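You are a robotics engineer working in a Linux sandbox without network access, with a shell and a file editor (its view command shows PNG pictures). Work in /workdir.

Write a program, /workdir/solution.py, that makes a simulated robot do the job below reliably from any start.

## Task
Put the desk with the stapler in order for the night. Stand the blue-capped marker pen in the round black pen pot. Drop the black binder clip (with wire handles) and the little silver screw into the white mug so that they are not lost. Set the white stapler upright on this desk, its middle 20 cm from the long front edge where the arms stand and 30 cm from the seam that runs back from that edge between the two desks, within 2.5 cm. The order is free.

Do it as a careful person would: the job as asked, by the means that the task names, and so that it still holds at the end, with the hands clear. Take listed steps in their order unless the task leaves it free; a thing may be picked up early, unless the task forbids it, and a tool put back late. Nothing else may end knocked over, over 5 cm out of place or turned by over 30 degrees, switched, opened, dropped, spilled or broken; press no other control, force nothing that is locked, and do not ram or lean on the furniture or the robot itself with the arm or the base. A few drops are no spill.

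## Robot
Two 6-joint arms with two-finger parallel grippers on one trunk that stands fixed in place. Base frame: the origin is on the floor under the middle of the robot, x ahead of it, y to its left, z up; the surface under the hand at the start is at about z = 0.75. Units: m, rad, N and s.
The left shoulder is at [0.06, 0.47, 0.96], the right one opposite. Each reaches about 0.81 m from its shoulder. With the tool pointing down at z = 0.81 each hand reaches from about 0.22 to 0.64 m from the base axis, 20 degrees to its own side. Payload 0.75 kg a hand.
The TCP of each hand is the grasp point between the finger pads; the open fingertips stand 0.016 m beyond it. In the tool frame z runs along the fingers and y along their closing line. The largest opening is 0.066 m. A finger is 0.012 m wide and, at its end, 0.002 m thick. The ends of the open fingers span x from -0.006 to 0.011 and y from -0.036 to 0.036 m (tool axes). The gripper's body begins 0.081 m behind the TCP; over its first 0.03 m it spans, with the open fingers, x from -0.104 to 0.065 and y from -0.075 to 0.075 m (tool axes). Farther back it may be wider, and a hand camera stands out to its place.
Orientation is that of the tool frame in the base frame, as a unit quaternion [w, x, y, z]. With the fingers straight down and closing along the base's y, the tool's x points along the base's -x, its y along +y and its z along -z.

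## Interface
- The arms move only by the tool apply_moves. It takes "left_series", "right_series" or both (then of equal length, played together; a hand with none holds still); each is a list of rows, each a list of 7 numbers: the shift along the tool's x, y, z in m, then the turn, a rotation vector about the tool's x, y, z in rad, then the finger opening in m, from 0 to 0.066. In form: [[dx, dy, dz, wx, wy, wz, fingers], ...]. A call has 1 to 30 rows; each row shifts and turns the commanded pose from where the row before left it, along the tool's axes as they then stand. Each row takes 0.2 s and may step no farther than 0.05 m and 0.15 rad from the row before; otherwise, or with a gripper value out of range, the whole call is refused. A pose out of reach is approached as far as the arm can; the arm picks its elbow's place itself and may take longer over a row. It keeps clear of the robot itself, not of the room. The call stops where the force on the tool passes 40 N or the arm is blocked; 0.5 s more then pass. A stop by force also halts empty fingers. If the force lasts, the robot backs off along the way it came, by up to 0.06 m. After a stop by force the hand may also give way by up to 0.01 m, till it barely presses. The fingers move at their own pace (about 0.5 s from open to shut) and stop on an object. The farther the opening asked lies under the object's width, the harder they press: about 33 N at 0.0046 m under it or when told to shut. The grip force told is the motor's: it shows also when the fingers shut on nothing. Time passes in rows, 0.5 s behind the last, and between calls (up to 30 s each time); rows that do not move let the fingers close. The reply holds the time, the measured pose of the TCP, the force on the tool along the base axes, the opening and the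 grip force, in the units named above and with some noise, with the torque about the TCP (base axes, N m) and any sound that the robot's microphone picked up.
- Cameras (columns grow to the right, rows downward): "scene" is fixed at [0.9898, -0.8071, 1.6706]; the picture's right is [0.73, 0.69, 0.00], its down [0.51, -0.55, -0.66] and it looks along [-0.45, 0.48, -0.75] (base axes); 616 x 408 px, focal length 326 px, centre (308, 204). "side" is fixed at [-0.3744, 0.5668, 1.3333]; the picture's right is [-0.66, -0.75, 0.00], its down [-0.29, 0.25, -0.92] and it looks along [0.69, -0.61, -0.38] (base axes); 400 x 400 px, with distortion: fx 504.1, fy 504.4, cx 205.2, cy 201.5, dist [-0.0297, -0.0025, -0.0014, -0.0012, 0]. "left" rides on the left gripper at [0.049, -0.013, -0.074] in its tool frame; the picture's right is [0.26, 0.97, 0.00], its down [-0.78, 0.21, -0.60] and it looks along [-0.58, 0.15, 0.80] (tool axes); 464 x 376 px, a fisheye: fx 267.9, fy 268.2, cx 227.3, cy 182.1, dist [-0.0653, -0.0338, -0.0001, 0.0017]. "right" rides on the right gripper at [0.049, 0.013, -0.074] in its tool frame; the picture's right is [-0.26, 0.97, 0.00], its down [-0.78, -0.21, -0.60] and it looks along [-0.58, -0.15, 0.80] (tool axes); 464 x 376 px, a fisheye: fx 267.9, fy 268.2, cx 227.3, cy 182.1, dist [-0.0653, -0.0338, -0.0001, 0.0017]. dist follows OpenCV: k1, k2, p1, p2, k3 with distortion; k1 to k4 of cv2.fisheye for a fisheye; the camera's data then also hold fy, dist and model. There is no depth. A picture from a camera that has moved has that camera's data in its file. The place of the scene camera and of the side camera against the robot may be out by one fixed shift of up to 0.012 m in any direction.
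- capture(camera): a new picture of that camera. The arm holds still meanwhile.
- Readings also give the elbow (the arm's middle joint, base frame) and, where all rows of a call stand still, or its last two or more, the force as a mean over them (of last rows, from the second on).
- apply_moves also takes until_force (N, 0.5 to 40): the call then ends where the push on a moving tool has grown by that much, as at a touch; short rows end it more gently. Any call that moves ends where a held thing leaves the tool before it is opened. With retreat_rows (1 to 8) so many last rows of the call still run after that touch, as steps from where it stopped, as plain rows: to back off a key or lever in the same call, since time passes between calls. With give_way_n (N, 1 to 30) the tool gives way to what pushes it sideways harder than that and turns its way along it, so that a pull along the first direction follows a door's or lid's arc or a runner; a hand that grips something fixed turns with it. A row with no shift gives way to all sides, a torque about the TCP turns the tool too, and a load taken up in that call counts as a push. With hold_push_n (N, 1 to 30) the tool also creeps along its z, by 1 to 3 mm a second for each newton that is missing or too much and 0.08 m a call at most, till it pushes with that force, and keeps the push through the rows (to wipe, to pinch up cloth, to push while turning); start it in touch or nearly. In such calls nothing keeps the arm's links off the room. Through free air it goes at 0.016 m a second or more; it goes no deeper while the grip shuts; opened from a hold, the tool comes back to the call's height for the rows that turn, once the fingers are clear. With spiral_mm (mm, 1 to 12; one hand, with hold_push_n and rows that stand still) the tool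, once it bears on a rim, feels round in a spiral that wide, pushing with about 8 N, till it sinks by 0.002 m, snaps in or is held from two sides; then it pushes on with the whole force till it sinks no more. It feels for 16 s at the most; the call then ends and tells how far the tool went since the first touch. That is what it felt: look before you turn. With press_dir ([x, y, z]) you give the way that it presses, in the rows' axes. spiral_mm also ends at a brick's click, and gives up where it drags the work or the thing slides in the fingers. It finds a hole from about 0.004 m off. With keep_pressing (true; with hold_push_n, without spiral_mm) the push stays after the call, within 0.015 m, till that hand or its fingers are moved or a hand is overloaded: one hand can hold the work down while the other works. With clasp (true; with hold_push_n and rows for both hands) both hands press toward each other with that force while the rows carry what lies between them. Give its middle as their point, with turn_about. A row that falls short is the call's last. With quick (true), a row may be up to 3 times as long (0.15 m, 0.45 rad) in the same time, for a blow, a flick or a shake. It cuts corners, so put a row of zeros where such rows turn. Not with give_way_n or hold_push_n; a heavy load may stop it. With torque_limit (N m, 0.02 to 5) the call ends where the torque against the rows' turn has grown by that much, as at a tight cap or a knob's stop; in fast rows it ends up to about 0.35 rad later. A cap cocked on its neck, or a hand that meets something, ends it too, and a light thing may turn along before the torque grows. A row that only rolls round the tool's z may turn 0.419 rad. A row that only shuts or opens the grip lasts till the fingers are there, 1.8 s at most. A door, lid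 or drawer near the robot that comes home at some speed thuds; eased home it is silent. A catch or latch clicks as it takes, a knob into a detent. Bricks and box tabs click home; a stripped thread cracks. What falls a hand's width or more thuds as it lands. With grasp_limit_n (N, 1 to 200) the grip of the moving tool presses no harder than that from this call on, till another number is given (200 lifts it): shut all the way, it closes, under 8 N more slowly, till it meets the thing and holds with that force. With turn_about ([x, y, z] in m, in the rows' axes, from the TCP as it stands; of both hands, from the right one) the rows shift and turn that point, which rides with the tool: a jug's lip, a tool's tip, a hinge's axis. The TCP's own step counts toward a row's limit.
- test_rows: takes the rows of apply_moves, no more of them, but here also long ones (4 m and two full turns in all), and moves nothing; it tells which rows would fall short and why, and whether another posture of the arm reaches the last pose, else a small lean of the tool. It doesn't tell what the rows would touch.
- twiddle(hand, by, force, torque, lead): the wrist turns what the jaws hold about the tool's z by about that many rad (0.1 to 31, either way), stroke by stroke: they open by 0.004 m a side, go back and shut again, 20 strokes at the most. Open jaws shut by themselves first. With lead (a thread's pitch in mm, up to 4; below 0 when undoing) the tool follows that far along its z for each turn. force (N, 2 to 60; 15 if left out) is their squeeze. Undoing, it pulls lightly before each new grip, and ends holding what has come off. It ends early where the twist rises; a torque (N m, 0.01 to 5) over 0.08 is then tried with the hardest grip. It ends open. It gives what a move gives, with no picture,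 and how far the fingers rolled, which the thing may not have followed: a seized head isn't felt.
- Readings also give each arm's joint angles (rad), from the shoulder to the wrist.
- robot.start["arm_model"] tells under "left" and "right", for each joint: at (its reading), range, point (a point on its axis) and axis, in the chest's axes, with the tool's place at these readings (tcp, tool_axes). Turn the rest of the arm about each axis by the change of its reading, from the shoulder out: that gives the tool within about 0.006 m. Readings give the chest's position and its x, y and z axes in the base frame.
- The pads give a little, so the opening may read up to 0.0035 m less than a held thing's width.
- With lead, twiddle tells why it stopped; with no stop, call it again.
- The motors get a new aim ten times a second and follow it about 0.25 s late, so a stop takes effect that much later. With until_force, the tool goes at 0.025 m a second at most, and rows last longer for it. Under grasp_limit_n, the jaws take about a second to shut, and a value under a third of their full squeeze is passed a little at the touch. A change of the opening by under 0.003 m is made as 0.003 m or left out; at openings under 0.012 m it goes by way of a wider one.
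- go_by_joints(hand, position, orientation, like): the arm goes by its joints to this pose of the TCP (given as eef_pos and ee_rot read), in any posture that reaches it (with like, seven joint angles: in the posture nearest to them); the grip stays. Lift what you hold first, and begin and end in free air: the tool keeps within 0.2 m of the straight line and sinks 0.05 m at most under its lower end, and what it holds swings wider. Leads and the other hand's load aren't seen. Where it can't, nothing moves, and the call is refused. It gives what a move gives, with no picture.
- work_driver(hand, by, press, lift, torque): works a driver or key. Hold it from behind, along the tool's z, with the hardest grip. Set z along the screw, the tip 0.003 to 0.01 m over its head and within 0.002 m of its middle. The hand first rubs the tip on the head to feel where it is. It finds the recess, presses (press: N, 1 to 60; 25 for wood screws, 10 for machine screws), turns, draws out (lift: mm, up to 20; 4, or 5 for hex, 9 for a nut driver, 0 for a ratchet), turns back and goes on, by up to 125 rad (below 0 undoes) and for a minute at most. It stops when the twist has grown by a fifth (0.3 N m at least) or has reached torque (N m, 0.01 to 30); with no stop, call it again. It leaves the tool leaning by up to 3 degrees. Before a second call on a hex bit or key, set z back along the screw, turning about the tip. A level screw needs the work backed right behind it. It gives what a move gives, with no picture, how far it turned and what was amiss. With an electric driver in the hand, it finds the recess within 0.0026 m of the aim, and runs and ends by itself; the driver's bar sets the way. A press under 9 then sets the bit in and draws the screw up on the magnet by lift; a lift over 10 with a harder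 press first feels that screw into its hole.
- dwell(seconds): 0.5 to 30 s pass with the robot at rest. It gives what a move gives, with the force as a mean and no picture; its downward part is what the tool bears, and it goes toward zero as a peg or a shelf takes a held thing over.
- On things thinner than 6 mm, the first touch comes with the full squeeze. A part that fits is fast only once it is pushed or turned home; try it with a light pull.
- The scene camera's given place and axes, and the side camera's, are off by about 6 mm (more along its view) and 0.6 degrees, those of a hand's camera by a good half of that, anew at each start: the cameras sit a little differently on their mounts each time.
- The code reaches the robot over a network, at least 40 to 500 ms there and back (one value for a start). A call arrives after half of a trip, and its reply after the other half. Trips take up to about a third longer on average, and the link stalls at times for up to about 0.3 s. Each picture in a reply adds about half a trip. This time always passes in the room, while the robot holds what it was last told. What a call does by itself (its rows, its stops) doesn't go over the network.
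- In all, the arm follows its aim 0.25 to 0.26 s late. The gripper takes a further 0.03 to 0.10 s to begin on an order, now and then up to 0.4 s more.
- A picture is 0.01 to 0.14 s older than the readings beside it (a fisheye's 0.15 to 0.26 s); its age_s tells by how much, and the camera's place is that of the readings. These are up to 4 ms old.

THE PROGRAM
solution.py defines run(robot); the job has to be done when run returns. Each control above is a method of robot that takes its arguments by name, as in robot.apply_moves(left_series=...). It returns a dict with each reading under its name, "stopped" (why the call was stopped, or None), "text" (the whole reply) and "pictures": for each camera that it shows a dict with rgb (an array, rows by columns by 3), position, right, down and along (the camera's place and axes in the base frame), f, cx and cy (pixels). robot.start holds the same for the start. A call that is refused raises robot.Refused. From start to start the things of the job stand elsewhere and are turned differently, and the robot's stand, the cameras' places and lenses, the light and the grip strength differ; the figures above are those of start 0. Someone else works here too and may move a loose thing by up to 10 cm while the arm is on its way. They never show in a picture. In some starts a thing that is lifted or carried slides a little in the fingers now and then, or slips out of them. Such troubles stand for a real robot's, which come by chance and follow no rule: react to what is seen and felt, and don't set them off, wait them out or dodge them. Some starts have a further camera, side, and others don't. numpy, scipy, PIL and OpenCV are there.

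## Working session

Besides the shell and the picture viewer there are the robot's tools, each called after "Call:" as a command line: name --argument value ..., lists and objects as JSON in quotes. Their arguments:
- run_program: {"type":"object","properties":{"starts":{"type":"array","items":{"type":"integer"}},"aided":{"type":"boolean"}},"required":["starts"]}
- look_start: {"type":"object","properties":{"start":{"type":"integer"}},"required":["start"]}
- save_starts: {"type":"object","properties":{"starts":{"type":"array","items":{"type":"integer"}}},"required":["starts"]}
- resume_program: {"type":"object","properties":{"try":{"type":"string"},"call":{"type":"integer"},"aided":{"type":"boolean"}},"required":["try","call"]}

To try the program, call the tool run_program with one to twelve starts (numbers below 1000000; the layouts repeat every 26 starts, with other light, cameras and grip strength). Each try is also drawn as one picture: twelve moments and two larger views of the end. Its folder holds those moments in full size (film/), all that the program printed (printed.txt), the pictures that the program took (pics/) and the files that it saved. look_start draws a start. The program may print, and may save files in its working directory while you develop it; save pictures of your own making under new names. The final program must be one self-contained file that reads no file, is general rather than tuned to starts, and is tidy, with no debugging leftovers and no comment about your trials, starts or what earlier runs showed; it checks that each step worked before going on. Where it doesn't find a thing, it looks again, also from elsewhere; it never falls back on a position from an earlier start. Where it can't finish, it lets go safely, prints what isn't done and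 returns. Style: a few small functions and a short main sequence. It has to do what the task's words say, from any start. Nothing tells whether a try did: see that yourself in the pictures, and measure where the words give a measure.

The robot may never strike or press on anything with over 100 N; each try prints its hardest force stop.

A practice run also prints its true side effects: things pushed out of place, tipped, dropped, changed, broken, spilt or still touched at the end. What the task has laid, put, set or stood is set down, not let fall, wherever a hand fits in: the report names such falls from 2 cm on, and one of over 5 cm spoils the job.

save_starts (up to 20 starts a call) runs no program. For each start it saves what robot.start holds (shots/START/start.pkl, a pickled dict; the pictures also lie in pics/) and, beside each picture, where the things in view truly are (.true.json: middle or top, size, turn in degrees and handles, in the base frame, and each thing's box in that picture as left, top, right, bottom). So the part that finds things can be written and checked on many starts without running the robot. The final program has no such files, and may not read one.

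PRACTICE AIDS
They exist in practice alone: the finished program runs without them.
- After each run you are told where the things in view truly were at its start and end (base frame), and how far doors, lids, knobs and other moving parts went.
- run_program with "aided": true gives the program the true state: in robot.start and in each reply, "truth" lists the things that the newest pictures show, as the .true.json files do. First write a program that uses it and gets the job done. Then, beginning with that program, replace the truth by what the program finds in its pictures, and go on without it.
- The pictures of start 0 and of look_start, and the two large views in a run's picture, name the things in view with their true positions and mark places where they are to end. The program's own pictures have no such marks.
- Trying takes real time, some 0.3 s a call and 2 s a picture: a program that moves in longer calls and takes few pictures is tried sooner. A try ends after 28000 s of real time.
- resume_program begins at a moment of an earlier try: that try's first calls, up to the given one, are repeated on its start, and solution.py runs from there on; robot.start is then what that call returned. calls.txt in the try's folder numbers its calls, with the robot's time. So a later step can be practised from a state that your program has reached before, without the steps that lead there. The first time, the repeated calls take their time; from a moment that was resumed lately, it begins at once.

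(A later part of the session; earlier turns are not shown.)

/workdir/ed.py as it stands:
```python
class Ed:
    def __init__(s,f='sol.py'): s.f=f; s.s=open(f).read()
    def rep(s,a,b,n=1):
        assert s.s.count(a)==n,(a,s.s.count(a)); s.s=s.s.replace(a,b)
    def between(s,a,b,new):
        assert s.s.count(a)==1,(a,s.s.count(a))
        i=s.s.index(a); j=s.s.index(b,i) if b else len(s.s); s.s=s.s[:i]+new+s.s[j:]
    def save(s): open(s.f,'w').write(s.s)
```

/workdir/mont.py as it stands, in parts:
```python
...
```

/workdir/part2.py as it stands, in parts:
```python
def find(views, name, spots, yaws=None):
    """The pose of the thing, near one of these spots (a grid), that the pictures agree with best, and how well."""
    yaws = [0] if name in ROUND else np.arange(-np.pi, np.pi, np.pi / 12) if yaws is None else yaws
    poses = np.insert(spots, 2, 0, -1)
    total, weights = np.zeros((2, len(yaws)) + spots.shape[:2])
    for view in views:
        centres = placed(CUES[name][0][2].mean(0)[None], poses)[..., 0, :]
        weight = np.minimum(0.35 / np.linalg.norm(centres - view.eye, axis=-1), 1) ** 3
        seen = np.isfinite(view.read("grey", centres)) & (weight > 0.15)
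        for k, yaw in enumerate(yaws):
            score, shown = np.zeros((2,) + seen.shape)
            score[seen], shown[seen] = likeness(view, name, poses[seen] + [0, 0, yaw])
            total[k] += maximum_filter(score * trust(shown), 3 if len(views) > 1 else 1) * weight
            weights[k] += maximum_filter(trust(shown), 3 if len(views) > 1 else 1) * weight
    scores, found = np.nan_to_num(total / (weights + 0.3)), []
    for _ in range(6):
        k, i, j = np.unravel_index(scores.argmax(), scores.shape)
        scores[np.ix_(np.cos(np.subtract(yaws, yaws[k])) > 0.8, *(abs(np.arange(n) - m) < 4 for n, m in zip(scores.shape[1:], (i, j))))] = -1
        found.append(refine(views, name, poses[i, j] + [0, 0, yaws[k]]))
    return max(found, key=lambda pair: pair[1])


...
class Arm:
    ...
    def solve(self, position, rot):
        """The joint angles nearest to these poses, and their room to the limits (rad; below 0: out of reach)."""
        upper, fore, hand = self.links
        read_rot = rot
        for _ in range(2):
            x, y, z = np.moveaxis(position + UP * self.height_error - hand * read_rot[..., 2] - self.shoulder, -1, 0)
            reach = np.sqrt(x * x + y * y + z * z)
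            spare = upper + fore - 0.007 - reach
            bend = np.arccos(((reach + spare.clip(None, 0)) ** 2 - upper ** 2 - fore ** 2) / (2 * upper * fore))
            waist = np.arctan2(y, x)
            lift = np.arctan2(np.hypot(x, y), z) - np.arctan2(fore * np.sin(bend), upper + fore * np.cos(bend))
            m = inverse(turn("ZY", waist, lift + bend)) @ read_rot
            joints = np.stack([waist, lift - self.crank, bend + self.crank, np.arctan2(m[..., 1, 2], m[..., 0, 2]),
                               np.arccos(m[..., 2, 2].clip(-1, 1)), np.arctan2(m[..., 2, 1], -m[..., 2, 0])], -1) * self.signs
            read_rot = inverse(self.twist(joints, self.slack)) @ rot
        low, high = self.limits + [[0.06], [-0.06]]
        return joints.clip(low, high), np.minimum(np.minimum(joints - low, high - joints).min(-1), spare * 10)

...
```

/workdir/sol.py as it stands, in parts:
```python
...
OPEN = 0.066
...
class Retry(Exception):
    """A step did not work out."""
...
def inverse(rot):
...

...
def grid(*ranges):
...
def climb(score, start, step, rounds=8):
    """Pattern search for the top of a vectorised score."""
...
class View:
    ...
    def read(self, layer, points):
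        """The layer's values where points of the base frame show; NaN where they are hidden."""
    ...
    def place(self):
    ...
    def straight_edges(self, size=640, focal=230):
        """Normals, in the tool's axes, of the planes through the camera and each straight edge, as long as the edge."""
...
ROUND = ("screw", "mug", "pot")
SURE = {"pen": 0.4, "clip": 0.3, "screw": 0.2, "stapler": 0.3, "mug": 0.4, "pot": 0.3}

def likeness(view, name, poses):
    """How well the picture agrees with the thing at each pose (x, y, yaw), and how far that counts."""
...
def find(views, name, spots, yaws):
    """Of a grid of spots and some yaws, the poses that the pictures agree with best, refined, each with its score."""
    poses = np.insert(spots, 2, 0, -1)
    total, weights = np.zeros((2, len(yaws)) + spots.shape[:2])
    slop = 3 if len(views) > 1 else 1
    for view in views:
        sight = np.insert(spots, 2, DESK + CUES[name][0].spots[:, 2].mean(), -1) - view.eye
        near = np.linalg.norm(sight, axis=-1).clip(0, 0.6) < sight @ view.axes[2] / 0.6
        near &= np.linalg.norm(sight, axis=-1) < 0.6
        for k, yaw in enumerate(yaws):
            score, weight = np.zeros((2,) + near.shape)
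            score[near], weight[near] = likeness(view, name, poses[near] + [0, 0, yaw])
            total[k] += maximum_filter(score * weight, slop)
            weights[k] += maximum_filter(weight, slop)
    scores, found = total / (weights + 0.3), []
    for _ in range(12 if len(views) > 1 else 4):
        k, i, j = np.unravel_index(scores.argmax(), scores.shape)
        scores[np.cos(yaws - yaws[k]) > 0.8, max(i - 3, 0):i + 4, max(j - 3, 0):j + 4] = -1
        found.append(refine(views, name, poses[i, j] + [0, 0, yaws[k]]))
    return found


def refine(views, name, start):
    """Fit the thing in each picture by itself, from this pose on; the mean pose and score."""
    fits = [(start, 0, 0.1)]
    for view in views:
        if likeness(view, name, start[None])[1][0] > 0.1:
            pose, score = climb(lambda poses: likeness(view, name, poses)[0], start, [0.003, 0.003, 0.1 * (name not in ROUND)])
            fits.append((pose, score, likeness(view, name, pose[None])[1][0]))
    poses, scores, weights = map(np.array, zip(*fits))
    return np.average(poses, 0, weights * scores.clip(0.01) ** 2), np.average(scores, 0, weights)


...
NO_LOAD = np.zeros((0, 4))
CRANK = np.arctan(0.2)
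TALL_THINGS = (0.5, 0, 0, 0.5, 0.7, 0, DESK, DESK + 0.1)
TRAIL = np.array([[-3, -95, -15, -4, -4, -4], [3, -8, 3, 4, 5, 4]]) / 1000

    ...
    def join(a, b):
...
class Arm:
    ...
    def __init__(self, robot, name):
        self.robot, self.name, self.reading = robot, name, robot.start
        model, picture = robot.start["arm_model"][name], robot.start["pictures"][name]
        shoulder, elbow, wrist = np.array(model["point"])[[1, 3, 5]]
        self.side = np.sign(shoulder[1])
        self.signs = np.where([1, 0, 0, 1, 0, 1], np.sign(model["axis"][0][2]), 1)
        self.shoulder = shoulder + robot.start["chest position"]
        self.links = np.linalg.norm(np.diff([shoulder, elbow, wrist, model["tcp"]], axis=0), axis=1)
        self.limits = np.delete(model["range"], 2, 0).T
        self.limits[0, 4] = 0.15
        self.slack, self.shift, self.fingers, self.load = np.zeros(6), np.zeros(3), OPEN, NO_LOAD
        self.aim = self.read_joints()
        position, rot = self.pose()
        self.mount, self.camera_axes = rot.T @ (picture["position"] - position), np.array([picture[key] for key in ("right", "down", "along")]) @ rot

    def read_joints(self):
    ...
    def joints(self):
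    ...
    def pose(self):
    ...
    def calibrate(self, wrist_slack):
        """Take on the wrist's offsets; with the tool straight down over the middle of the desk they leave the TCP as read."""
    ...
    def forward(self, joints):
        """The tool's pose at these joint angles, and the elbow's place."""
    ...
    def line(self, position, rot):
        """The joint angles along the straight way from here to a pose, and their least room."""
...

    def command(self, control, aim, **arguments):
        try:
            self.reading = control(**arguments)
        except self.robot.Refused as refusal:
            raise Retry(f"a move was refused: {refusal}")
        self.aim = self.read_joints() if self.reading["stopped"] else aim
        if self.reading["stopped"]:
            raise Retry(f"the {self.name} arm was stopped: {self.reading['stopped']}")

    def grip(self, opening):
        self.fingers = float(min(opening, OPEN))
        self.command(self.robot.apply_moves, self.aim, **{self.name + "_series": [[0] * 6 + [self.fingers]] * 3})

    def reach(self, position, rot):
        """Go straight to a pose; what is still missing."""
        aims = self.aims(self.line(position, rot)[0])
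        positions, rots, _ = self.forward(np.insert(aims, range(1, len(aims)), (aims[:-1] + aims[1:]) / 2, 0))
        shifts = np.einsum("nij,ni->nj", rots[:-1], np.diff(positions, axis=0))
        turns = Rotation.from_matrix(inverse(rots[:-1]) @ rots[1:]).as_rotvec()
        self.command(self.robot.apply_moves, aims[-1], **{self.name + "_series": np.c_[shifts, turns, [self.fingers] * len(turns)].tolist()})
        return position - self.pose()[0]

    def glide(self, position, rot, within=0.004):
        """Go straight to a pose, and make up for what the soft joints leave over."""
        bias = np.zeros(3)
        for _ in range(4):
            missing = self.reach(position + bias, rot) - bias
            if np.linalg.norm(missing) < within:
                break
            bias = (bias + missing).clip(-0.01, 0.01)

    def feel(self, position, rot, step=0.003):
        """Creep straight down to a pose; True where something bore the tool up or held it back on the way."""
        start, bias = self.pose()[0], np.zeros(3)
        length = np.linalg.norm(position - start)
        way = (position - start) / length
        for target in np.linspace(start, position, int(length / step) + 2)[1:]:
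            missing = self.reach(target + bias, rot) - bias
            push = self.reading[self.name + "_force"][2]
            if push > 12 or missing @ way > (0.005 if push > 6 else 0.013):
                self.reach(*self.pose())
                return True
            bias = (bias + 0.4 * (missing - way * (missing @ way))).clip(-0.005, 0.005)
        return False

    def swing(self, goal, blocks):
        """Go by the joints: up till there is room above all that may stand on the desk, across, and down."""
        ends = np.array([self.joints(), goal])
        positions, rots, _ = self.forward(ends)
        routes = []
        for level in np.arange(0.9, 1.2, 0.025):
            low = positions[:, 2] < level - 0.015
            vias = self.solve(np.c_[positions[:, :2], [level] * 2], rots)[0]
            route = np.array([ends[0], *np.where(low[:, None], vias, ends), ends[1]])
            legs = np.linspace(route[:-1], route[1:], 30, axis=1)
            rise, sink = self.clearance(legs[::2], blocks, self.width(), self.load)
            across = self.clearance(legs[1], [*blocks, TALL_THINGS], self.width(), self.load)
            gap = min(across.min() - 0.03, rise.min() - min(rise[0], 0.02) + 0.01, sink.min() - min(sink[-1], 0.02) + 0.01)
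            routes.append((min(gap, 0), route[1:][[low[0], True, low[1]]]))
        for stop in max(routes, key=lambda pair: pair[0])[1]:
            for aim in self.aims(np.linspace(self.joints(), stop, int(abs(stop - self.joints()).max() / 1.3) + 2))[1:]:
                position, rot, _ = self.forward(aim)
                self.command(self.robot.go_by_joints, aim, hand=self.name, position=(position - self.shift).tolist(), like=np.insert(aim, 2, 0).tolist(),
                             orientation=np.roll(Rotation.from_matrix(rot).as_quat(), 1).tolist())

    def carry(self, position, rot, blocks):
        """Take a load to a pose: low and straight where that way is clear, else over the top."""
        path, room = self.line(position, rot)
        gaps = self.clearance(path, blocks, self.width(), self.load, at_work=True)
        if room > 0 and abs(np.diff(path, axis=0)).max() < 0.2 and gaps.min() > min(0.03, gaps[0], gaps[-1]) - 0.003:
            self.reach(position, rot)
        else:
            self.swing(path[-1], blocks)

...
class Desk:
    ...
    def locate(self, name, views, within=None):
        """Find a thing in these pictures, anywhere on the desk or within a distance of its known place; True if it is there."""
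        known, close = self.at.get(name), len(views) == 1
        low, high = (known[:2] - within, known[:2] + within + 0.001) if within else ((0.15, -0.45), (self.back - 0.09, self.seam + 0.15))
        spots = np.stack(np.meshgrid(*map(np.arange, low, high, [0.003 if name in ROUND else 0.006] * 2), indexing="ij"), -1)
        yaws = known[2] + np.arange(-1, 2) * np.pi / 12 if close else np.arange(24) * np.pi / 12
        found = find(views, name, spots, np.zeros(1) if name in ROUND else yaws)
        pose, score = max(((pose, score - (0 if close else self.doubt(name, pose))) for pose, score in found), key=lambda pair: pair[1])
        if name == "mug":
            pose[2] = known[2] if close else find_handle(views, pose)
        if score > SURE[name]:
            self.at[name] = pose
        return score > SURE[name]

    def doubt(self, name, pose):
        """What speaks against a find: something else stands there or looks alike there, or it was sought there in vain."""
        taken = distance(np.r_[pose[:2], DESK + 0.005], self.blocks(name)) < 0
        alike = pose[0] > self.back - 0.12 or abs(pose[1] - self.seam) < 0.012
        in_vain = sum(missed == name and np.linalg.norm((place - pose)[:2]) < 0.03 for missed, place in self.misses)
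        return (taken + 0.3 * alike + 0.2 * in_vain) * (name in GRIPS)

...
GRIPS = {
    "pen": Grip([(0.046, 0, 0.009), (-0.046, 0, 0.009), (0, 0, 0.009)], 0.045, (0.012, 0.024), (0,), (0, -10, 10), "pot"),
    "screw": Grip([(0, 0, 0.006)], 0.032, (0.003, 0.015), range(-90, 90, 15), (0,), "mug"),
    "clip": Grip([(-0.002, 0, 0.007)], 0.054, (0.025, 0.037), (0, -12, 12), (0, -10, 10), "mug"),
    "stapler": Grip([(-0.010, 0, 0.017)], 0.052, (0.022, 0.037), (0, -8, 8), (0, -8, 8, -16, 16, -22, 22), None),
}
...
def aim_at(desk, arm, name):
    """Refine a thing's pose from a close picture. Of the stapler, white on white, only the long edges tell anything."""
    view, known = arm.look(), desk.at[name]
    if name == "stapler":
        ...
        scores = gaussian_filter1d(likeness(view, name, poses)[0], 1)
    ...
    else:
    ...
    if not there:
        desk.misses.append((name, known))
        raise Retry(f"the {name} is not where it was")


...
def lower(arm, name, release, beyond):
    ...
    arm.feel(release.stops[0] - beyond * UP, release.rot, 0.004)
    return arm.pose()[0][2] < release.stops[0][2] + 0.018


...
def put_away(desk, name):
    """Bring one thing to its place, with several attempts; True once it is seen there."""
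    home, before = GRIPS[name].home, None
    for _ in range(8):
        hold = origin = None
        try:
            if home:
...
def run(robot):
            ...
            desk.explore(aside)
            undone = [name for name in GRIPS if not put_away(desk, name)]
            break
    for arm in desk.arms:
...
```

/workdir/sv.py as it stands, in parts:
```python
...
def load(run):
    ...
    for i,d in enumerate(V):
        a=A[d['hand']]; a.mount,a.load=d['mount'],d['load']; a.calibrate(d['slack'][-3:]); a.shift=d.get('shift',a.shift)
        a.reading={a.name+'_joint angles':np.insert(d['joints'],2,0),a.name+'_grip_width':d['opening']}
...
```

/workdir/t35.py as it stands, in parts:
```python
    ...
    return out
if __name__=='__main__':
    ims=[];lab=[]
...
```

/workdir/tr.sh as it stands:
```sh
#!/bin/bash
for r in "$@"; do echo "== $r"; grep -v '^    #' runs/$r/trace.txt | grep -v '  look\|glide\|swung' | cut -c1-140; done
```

View /workdir/v/a.png

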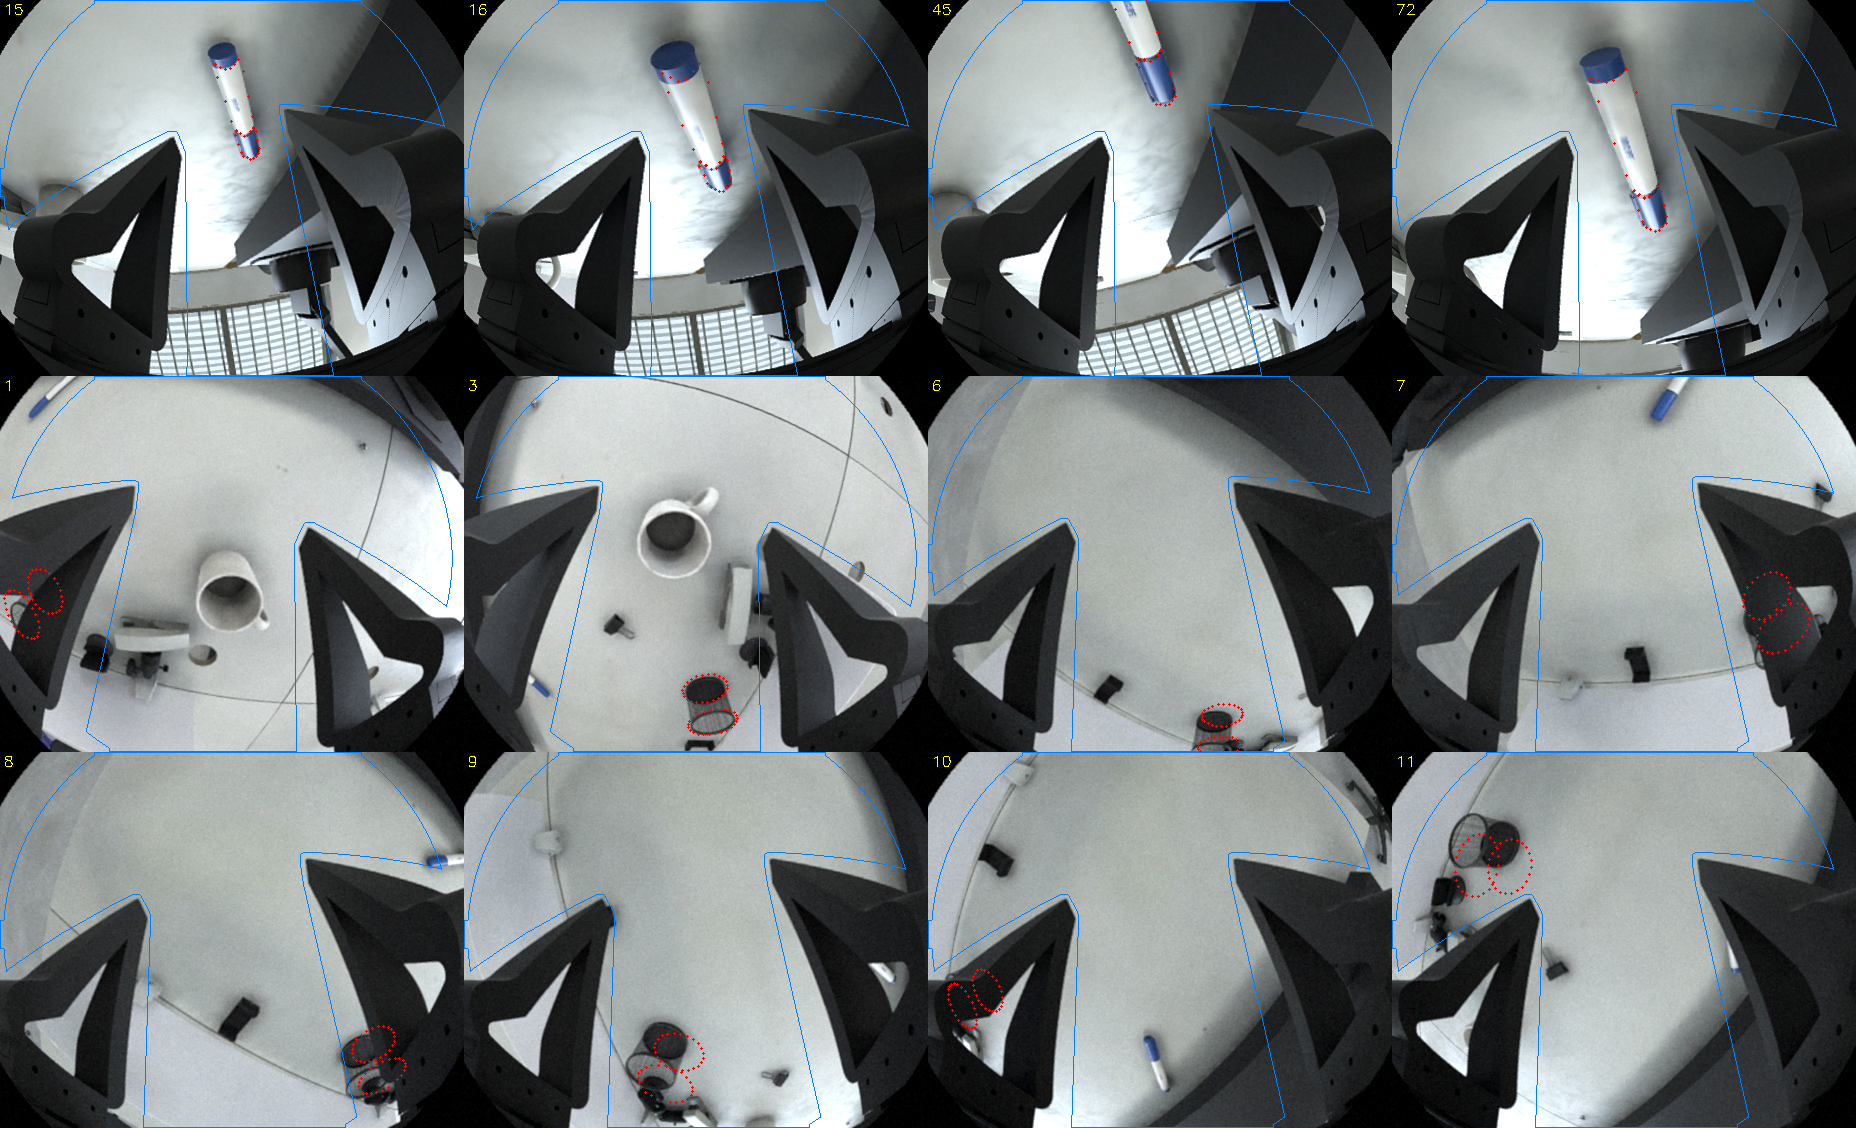

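```bash
cd /workdir && grep -H slack runs/01[345]*/trace.txt | cut -c6-80 | paste - - | sed 's/trace.txt://g' | cut -c1-150; ./tr.sh 015_start11 | head -14; cat > t36.py <<'E'
import pickle,sys,numpy as np
for r in sys.argv[1:]:
    C=pickle.load(open(f'runs/{r}/calls.pkl','rb')); D=[]
    for n,name,k,o in C:
        h=k.get('hand') or ('left' if 'left_series' in k else 'right'); e=o[h+'_joint angles'][3]-0.197; F=np.linalg.norm(o[h+'_force'][:2])
        if e<1.3: D.append((e,F,F*np.sin(e/2)))
    D=np.array(D); i=D[:,1].argmax(); print(r,'min bend %.2f'%D[:,0].min(),'max F %.0f at %.2f'%(D[i,1],D[i,0]),'k %.1f'%D[:,2].max())
E
python t36.py $(ls runs | grep '^01[0345]')
```

```text
013_start0/slack (-50,9,-8) mount (470,-87,-700)	013_start0/slack (-53,-7,24) mount (521,133,-767)
013_start2/slack (19,28,-41) mount (504,-122,-750)	013_start2/slack (28,12,41) mount (470,113,-721)
013_start4/slack (-22,9,44) mount (504,-121,-783)	013_start4/slack (-25,33,-21) mount (508,127,-729)
013_start5/slack (36,31,-17) mount (508,-144,-732)	013_start5/slack (6,11,21) mount (472,141,-753)
013_start6/slack (-18,-7,22) mount (513,-97,-737)	013_start6/slack (19,6,-13) mount (507,139,-728)
013_start7/slack (14,28,20) mount (501,-115,-754)	013_start7/slack (11,14,18) mount (464,105,-659)
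014_start3/slack (-11,1,-4) mount (509,-126,-786)	014_start3/slack (-2,-23,47) mount (464,106,-667)
014_start6/slack (-18,-10,22) mount (513,-97,-736)	014_start6/slack (19,4,-12) mount (507,139,-728)
014_start7/slack (12,33,20) mount (501,-115,-754)	014_start7/slack (10,14,16) mount (464,105,-659)
014_start8/slack (2,23,6) mount (491,-111,-735)	014_start8/slack (-37,19,-13) mount (475,106,-752)
015_start0/slack (-50,10,-8) mount (470,-87,-700)	015_start0/slack (-54,-11,26) mount (521,134,-767)
015_start10/slack (-78,-1,-35) mount (466,-106,-709)	015_start10/slack (5,-22,35) mount (502,109,-791)
015_start11/slack (7,-24,20) mount (489,-92,-690)	015_start11/slack (-75,-12,4) mount (479,143,-729)
015_start12/slack (-27,29,7) mount (486,-141,-740)	015_start12/slack (-30,9,33) mount (489,93,-788)
== 015_start11
slack (7,-24,20) mount (489,-92,-690)
slack (-75,-12,4) mount (479,143,-729)
seam (455)
seam (762)
  find pot 0 12 -> (658,-58) 0 deg score 0.28 next 0.12 err (14,1) 0
  find mug 0 12 -> (502,251) 0 deg score 0.84 next 0.42 err (2,7) 0
handle 64 63.0
  find stapler 0 12 -> (625,162) 281 deg score 0.91 next 0.32 err (1,5) 2
  find pen 0 12 -> (266,-134) 317 deg score 0.79 next 0.52 err (5,-1) 1
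  find clip 0 12 -> (454,70) 331 deg score 0.88 next 0.39 err (6,-0) 0
  find screw 0 12 -> (244,396) 0 deg score 0.60 next 0.40 err (3,4) 0
seam (455)
seam (760)
010_start0 min bend 0.30 max F 36 at 0.41 k 12.9
010_start1 min bend 0.31 max F 39 at 0.43 k 12.9
010_start9 min bend 0.29 max F 34 at 0.50 k 13.0
013_start0 min bend 0.32 max F 38 at 0.49 k 13.7
013_start2 min bend 0.33 max F 36 at 0.54 k 12.1
013_start4 min bend 0.62 max F 31 at 0.66 k 12.0
013_start5 min bend 0.62 max F 32 at 0.63 k 12.7
013_start6 min bend 0.77 max F 30 at 0.80 k 12.9
013_start7 min bend 0.70 max F 27 at 0.81 k 11.7
014_start3 min bend 0.66 max F 30 at 0.67 k 12.3
014_start6 min bend 0.72 max F 29 at 0.84 k 13.0
014_start7 min bend 0.77 max F 30 at 0.78 k 12.3
014_start8 min bend 0.42 max F 35 at 0.53 k 12.1
015_start0 min bend 0.40 max F 33 at 0.57 k 13.1
015_start10 min bend 0.36 max F 37 at 0.56 k 12.7
015_start11 min bend 0.31 max F 35 at 0.56 k 11.9
015_start12 min bend 0.44 max F 39 at 0.52 k 13.1
```

```bash
cd /workdir && cat devutil.py; cat > t37.py <<'E'
import sys,numpy as np,sol,sv
from sol import *
from devutil import *
run=sys.argv[1]; a0=int(sys.argv[2]); st,V,LOG=sv.load(run); views=V[a0:a0+6]
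edges=[v.straight_edges() for v in views]
def sq(slacks,width):
    total=-10*(slacks**2).sum(1)
    for view,normals in zip(views,edges):
        length=np.linalg.norm(normals,axis=1)
        askew=np.abs(view.arm.forward(view.joints+np.c_[0*slacks,slacks])[1]@normals.T).min(1)/length
        total+=np.exp(-(askew/width)**2)@length
    return total
S=grid(*[np.linspace(-0.14,0.14,15)]*3); s=sq(S,0.03); res=[]
for i in np.argsort(-s)[:60]:
    p,v=climb(lambda t:sq(t,0.015),S[i],0.01,10)
    if all(np.linalg.norm(p-q)>0.02 for q,_,_ in res): res.append((p,v,s[i]))
print([ (len(e),round(float(np.linalg.norm(e,axis=1).sum()),1)) for e in edges])
T={l['name']:l['truth'] for l in LOG[:6]}
for p,v,c in sorted(res,key=lambda r:-r[1])[:6]:
    views[0].arm.calibrate(p); out=[]
    for w in views: w.place()
    for n in ('pot','pen','clip'):
        for w in views:
            if likeness(w,n,T[n][None])[1][0]>0.1:
                q,sc=max(find([w],n,np.stack(np.meshgrid(*map(np.arange,T[n][:2]-0.05,T[n][:2]+0.05,[0.003]*2),indexing='ij'),-1),T[n][2:]),key=lambda r:r[1])
                out.append('%s%d(%d,%d)'%(n[:2],w.id,*((q-T[n])[:2]*1e3)))
    print(np.degrees(p).round(1),'fine %.2f coarse %.2f'%(v,c),' '.join(out))
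E
python t37.py 015_start11 6
```

```text
import pickle, numpy as np
np.set_printoptions(suppress=True,linewidth=200,precision=3)
class FakeRobot:
    class Refused(Exception): pass
    def __init__(s,start): s.start=start
def truth_poses(T):
    def P(n,d=0,a=0):
        t=T[n]; y=np.radians(t['yaw'])+a; return np.array([t['centre'][0]+d*np.cos(y),t['centre'][1]+d*np.sin(y),y])
    N=dict(pen=('marker pen',),pot=('pen pot',),screw=('furniture screw',),mug=('mug',-0.019),clip=('binder clip',-0.0165,np.pi/2),stapler=('stapler',))
    return {k:P(*v) for k,v in N.items() if v[0] in T}
[(7, 1.3), (13, 1.9), (10, 2.1), (11, 1.7), (16, 2.2), (13, 2.0)]
[-7.5 -1.2  0.4] fine 4.72 coarse 6.29 po6(13,5) po9(3,-10) po11(21,2) pe7(13,4) pe10(2,-11) cl9(7,-13) cl11(17,0)
[-6.3  0.4 -0.4] fine 4.60 coarse 6.25 po9(-11,-15) po11(1,-5) pe7(1,2) pe10(-8,-8) cl9(-5,-9) cl11(5,-9)
[-6.   1.6 -0.6] fine 4.26 coarse 5.93 po9(-16,-18) po11(-6,-12) pe7(-5,0) pe10(-13,-8) cl9(-9,-10)
[-6.1  2.7 -0.8] fine 4.09 coarse 5.41 po9(-20,-23) po11(-8,-18) pe7(-9,-4) pe10(-15,-10) cl9(-12,-14)
[-5.   1.9 -1.6] fine 4.07 coarse 5.27 po9(-24,-14) po11(-18,-11) pe7(-11,2) pe10(-21,-5) cl9(-20,-3)
[-4.4  2.7 -2.3] fine 3.87 coarse 5.58 po8(-20,-30) po9(-32,-15) po11(-28,-16) pe7(-19,0) pe10(-29,-3) cl9(-29,0)
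```

```bash
cd /workdir && cat > t38.py <<'E'
# survey benchmark: true score, best false score, error
import sys,re,time,numpy as np,types,sv,pickle,glob
from devutil import *
RUNS='010_start1 010_start9 013_start0 013_start2 013_start4 013_start5 014_start3 014_start6 014_start7 014_start8 015_start10 015_start11 015_start12'.split()
def variant(*pairs):
    s=open('sol.py').read()
    for a,b in pairs: assert a in s,a; s=s.replace(a,b)
    m=types.ModuleType('m'); exec(s,m.__dict__); return m
def bench(mods,names,runs=RUNS):
    for run in runs:
        st,V,LOG=sv.load(run); out=[]
        for name in names:
            l=[l for l in LOG if l['name']==name and len(l['views'])==12][0]; views=[V[i] for i in l['views']]; T=l['truth']
            for m in mods:
                step=0.003 if name in m.ROUND else 0.006
                spots=np.stack(np.meshgrid(*map(np.arange,l['spots'][0],l['spots'][1],[step]*2),indexing='ij'),-1)
                f=m.find(views,name,spots,l['yaws']); near=[(s,p) for p,s in f if np.linalg.norm((p-T)[:2])<0.025]; far=[s for p,s in f if np.linalg.norm((p-T)[:2])>=0.025]
                s,p=max(near,key=lambda a:a[0],default=(0,T)); out.append('%.2f/%.2f e%2.0f'%(s,max(far,default=0),np.linalg.norm((p-T)[:2])*1e3))
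            out.append('|')
        print(run.ljust(12),'  '.join(out),flush=True)
if __name__=='__main__':
    A=variant()
    B=variant(("slop = 3 if len(views) > 1 else 1","slop = 7 if len(views) > 1 else 1"),("start, [0.003, 0.003, 0.1 *","start, [0.005, 0.005, 0.1 *"))
    C=variant(("start, [0.003, 0.003, 0.1 *","start, [0.006, 0.006, 0.1 *"))
    bench([A,B,C],['pot','mug'])
E
time python t38.py
```

```text
010_start1   0.54/0.11 e 2  0.60/0.08 e 3  0.60/0.12 e 4  |  0.87/0.42 e 4  0.87/0.50 e 4  0.87/0.49 e 4  |
010_start9   0.54/0.17 e 2  0.54/0.19 e 2  0.54/0.19 e 2  |  0.90/0.36 e 1  0.90/0.41 e 1  0.90/0.41 e 1  |
013_start0   0.69/0.23 e17  0.69/0.26 e17  0.69/0.14 e17  |  0.82/0.40 e17  0.84/0.47 e16  0.83/0.40 e16  |
013_start2   0.58/0.28 e14  0.58/0.34 e14  0.58/0.33 e14  |  0.93/0.43 e12  0.93/0.47 e11  0.93/0.46 e11  |
013_start4   0.43/0.28 e 5  0.48/0.31 e 3  0.49/0.31 e 3  |  0.93/0.37 e 9  0.93/0.50 e 9  0.93/0.63 e 9  |
013_start5   0.62/0.18 e 6  0.65/0.20 e 8  0.64/0.20 e 8  |  0.89/0.45 e13  0.89/0.51 e13  0.89/0.51 e13  |
014_start3   0.63/0.31 e 7  0.63/0.31 e 6  0.63/0.32 e 6  |  0.94/0.43 e 4  0.94/0.46 e 4  0.94/0.48 e 4  |
014_start6   0.65/0.19 e 6  0.65/0.22 e 6  0.65/0.22 e 6  |  0.91/0.44 e 9  0.91/0.49 e 9  0.91/0.49 e 9  |
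014_start7   0.52/0.16 e10  0.52/0.21 e10  0.52/0.21 e10  |  0.92/0.45 e11  0.92/0.61 e11  0.92/0.55 e11  |
014_start8   0.57/0.12 e 8  0.61/0.16 e 7  0.62/0.18 e 7  |  0.91/0.44 e10  0.91/0.55 e10  0.91/0.53 e10  |
015_start10  0.53/0.14 e 8  0.65/0.15 e10  0.62/0.14 e11  |  0.78/0.58 e23  0.78/0.74 e23  0.77/0.89 e22  |
015_start11  0.21/0.26 e 9  0.27/0.16 e12  0.37/0.11 e18  |  0.84/0.44 e 9  0.84/0.58 e 9  0.84/0.64 e 9  |
015_start12  0.59/0.25 e 9  0.59/0.28 e 9  0.59/0.30 e 9  |  0.92/0.55 e20  0.92/0.51 e21  0.92/0.64 e21  |
real	3m13.993s
user	3m12.655s
sys	0m5.052s
```

```bash
cd /workdir && sed -i "s/a.shift=d.get('shift',a.shift)/a.shift=d['shift'] if np.any(d.get('shift',0)) else a.shift/" sv.py && grep -n 'a.shift' sv.py | cut -c1-200 && time python t38.py
```

```text
8:        a=A[d['hand']]; a.mount,a.load=d['mount'],d['load']; a.calibrate(d['slack'][-3:]); a.shift=d['shift'] if np.any(d.get('shift',0)) else a.shift
010_start1   0.54/0.11 e 2  0.60/0.08 e 3  0.60/0.12 e 4  |  0.87/0.42 e 4  0.87/0.50 e 4  0.87/0.49 e 4  |
010_start9   0.54/0.17 e 2  0.54/0.19 e 2  0.54/0.19 e 2  |  0.90/0.36 e 1  0.90/0.41 e 1  0.90/0.41 e 1  |
013_start0   0.69/0.14 e 3  0.69/0.17 e 3  0.69/0.19 e 3  |  0.90/0.39 e 2  0.90/0.45 e 2  0.90/0.43 e 2  |
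013_start2   0.53/0.28 e 5  0.58/0.34 e 5  0.58/0.30 e 5  |  0.93/0.46 e 2  0.93/0.47 e 2  0.93/0.46 e 2  |
013_start4   0.48/0.28 e 6  0.48/0.31 e 6  0.48/0.31 e 5  |  0.93/0.40 e 2  0.93/0.53 e 2  0.93/0.61 e 2  |
013_start5   0.55/0.17 e 2  0.65/0.19 e 4  0.65/0.19 e 4  |  0.89/0.45 e 3  0.89/0.51 e 4  0.89/0.50 e 4  |
014_start3   0.63/0.28 e 4  0.63/0.34 e 4  0.63/0.32 e 4  |  0.94/0.43 e 1  0.94/0.50 e 1  0.94/0.48 e 1  |
014_start6   0.65/0.20 e 3  0.65/0.21 e 3  0.65/0.22 e 3  |  0.91/0.41 e 4  0.91/0.48 e 3  0.91/0.48 e 4  |
014_start7   0.52/0.16 e 1  0.52/0.22 e 1  0.53/0.18 e 1  |  0.92/0.47 e 3  0.92/0.54 e 3  0.92/0.62 e 3  |
014_start8   0.60/0.11 e 7  0.61/0.19 e 6  0.61/0.13 e 5  |  0.91/0.42 e 3  0.91/0.56 e 3  0.91/0.54 e 3  |
015_start10  0.65/0.12 e 2  0.65/0.10 e 2  0.65/0.12 e 2  |  0.76/0.53 e 4  0.86/0.59 e 4  0.86/0.57 e 4  |
015_start11  0.27/0.12 e 5  0.30/0.11 e14  0.37/0.13 e 9  |  0.84/0.42 e 7  0.84/0.55 e 7  0.84/0.58 e 7  |
015_start12  0.58/0.24 e 7  0.59/0.28 e 7  0.59/0.29 e 7  |  0.92/0.47 e 8  0.92/0.51 e 8  0.92/0.61 e 8  |
real	2m59.388s
user	3m2.176s
sys	0m4.067s
```

```bash
cd /workdir && cat > e3.py <<'E'
from ed import Ed
e=Ed()
e.rep('''"stapler": 0.3, "mug": 0.4, "pot": 0.3}''','''"stapler": 0.3, "mug": 0.4, "pot": 0.2}
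SURE_CLOSE = 0.25''')
e.rep('''    fits = [(start, 0, 0.1)]
''','''    fits, step = [(start, 0, 0.1)], 0.006 if name == "pot" else 0.003
''')
e.rep('''start, [0.003, 0.003, 0.1 * (name not in ROUND)])''','''start, [step, step, 0.1 * (name not in ROUND)])''')
e.rep('''        if score > SURE[name]:
            self.at[name] = pose
        return score > SURE[name]
''','''        there = score > (SURE_CLOSE if close else SURE[name])
        if there:
            self.at[name] = pose
        elif within:
            self.misses.append((name, known))
        return there
''')
e.rep('''        return (taken + 0.3 * alike + 0.2 * in_vain) * (name in GRIPS)''','''        return (taken + 0.3 * alike) * (name in GRIPS) + 0.15 * in_vain''')
e.rep('''        desk.misses.append((name, known))
        raise Retry(f"the {name} is not where it was")''','''        raise Retry(f"the {name} is not where it was")''')
e.rep('''release.stops[0][2] + 0.018''','''release.stops[0][2] + 0.024''')
e.rep('''(0.005 if push > 6 else 0.013)''','''(0.005 if push > 6 else 0.025)''')
e.between('    def command(self, control, aim, **arguments):','    def glide(','''    def command(self, control, aim, **arguments):
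        """False where friction, which near full stretch alone can read as 40 N, has ended the call early."""
        try:
            self.reading = control(**arguments)
        except self.robot.Refused as refusal:
            raise Retry(f"a move was refused: {refusal}")
        stopped = self.reading["stopped"]
        self.aim, self.stalls = (self.read_joints(), self.stalls + 1) if stopped else (aim, 0)
        if stopped and not ("force" in stopped and self.joints()[2] < STRETCHED and self.stalls < 5):
            raise Retry(f"the {self.name} arm was stopped: {stopped}")
        return not stopped

    def grip(self, opening):
        self.fingers = float(min(opening, OPEN))
        while not self.command(self.robot.apply_moves, self.aim, **{self.name + "_series": [[0] * 6 + [self.fingers]] * 3}):
            pass

    def reach(self, position, rot):
        """Go straight to a pose; what is still missing."""
        while True:
            aims = self.aims(self.line(position, rot)[0])
            positions, rots, _ = self.forward(np.insert(aims, range(1, len(aims)), (aims[:-1] + aims[1:]) / 2, 0))
            shifts = np.einsum("nij,ni->nj", rots[:-1], np.diff(positions, axis=0))
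            turns = Rotation.from_matrix(inverse(rots[:-1]) @ rots[1:]).as_rotvec()
            rows = np.c_[shifts, turns, [self.fingers] * len(turns)].tolist()
            if self.command(self.robot.apply_moves, aims[-1], **{self.name + "_series": rows}):
                return position - self.pose()[0]

    def jump(self, aim):
        """Go by the joints to where they read like this."""
        position, rot, _ = self.forward(aim)
        while not self.command(self.robot.go_by_joints, aim, hand=self.name, position=(position - self.shift).tolist(),
                               orientation=np.roll(Rotation.from_matrix(rot).as_quat(), 1).tolist(), like=np.insert(aim, 2, 0).tolist()):
            pass

''')
e.between('''                position, rot, _ = self.forward(aim)
                self.command(self.robot.go_by_joints, aim, hand=self.name, position=(position - self.shift).tolist(), like''','''    def carry(''','''                self.jump(aim)

''')
e.rep('''        self.aim = self.read_joints()
        position, rot = self.pose()''','''        self.aim, self.stalls = self.read_joints(), 0
        position, rot = self.pose()''')
e.rep('''CRANK = np.arctan(0.2)
''','''CRANK = np.arctan(0.2)
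STRETCHED = 0.9
''')
e.rep('''    for _ in range(8):
        hold = origin = None''','''    for _ in range(6):
        hold = origin = None''')
e.rep('''            undone = [name for name in GRIPS if not put_away(desk, name)]
''','''            for _ in range(2):
                undone = [name for name in undone if not put_away(desk, name)]
''')
e.save()
E
python e3.py && python -c "import sol" && sed -n '/^def aim_at/,/^def approach/p' sol.py
```

```text
def aim_at(desk, arm, name):
    """Refine a thing's pose from a close picture. Of the stapler, white on white, only the long edges tell anything."""
    view, known = arm.look(), desk.at[name]
    if name == "stapler":
        poses = known + np.outer(np.arange(-0.015, 0.015, 0.001), [-np.sin(known[2]), np.cos(known[2]), 0])
        scores = gaussian_filter1d(likeness(view, name, poses)[0], 1)
        desk.at[name], there = poses[scores.argmax()], scores.max() > 0.12
    else:
        there = desk.locate(name, [view], 0.027)
    if not there:
        raise Retry(f"the {name} is not where it was")


def approach(desk, name):
```

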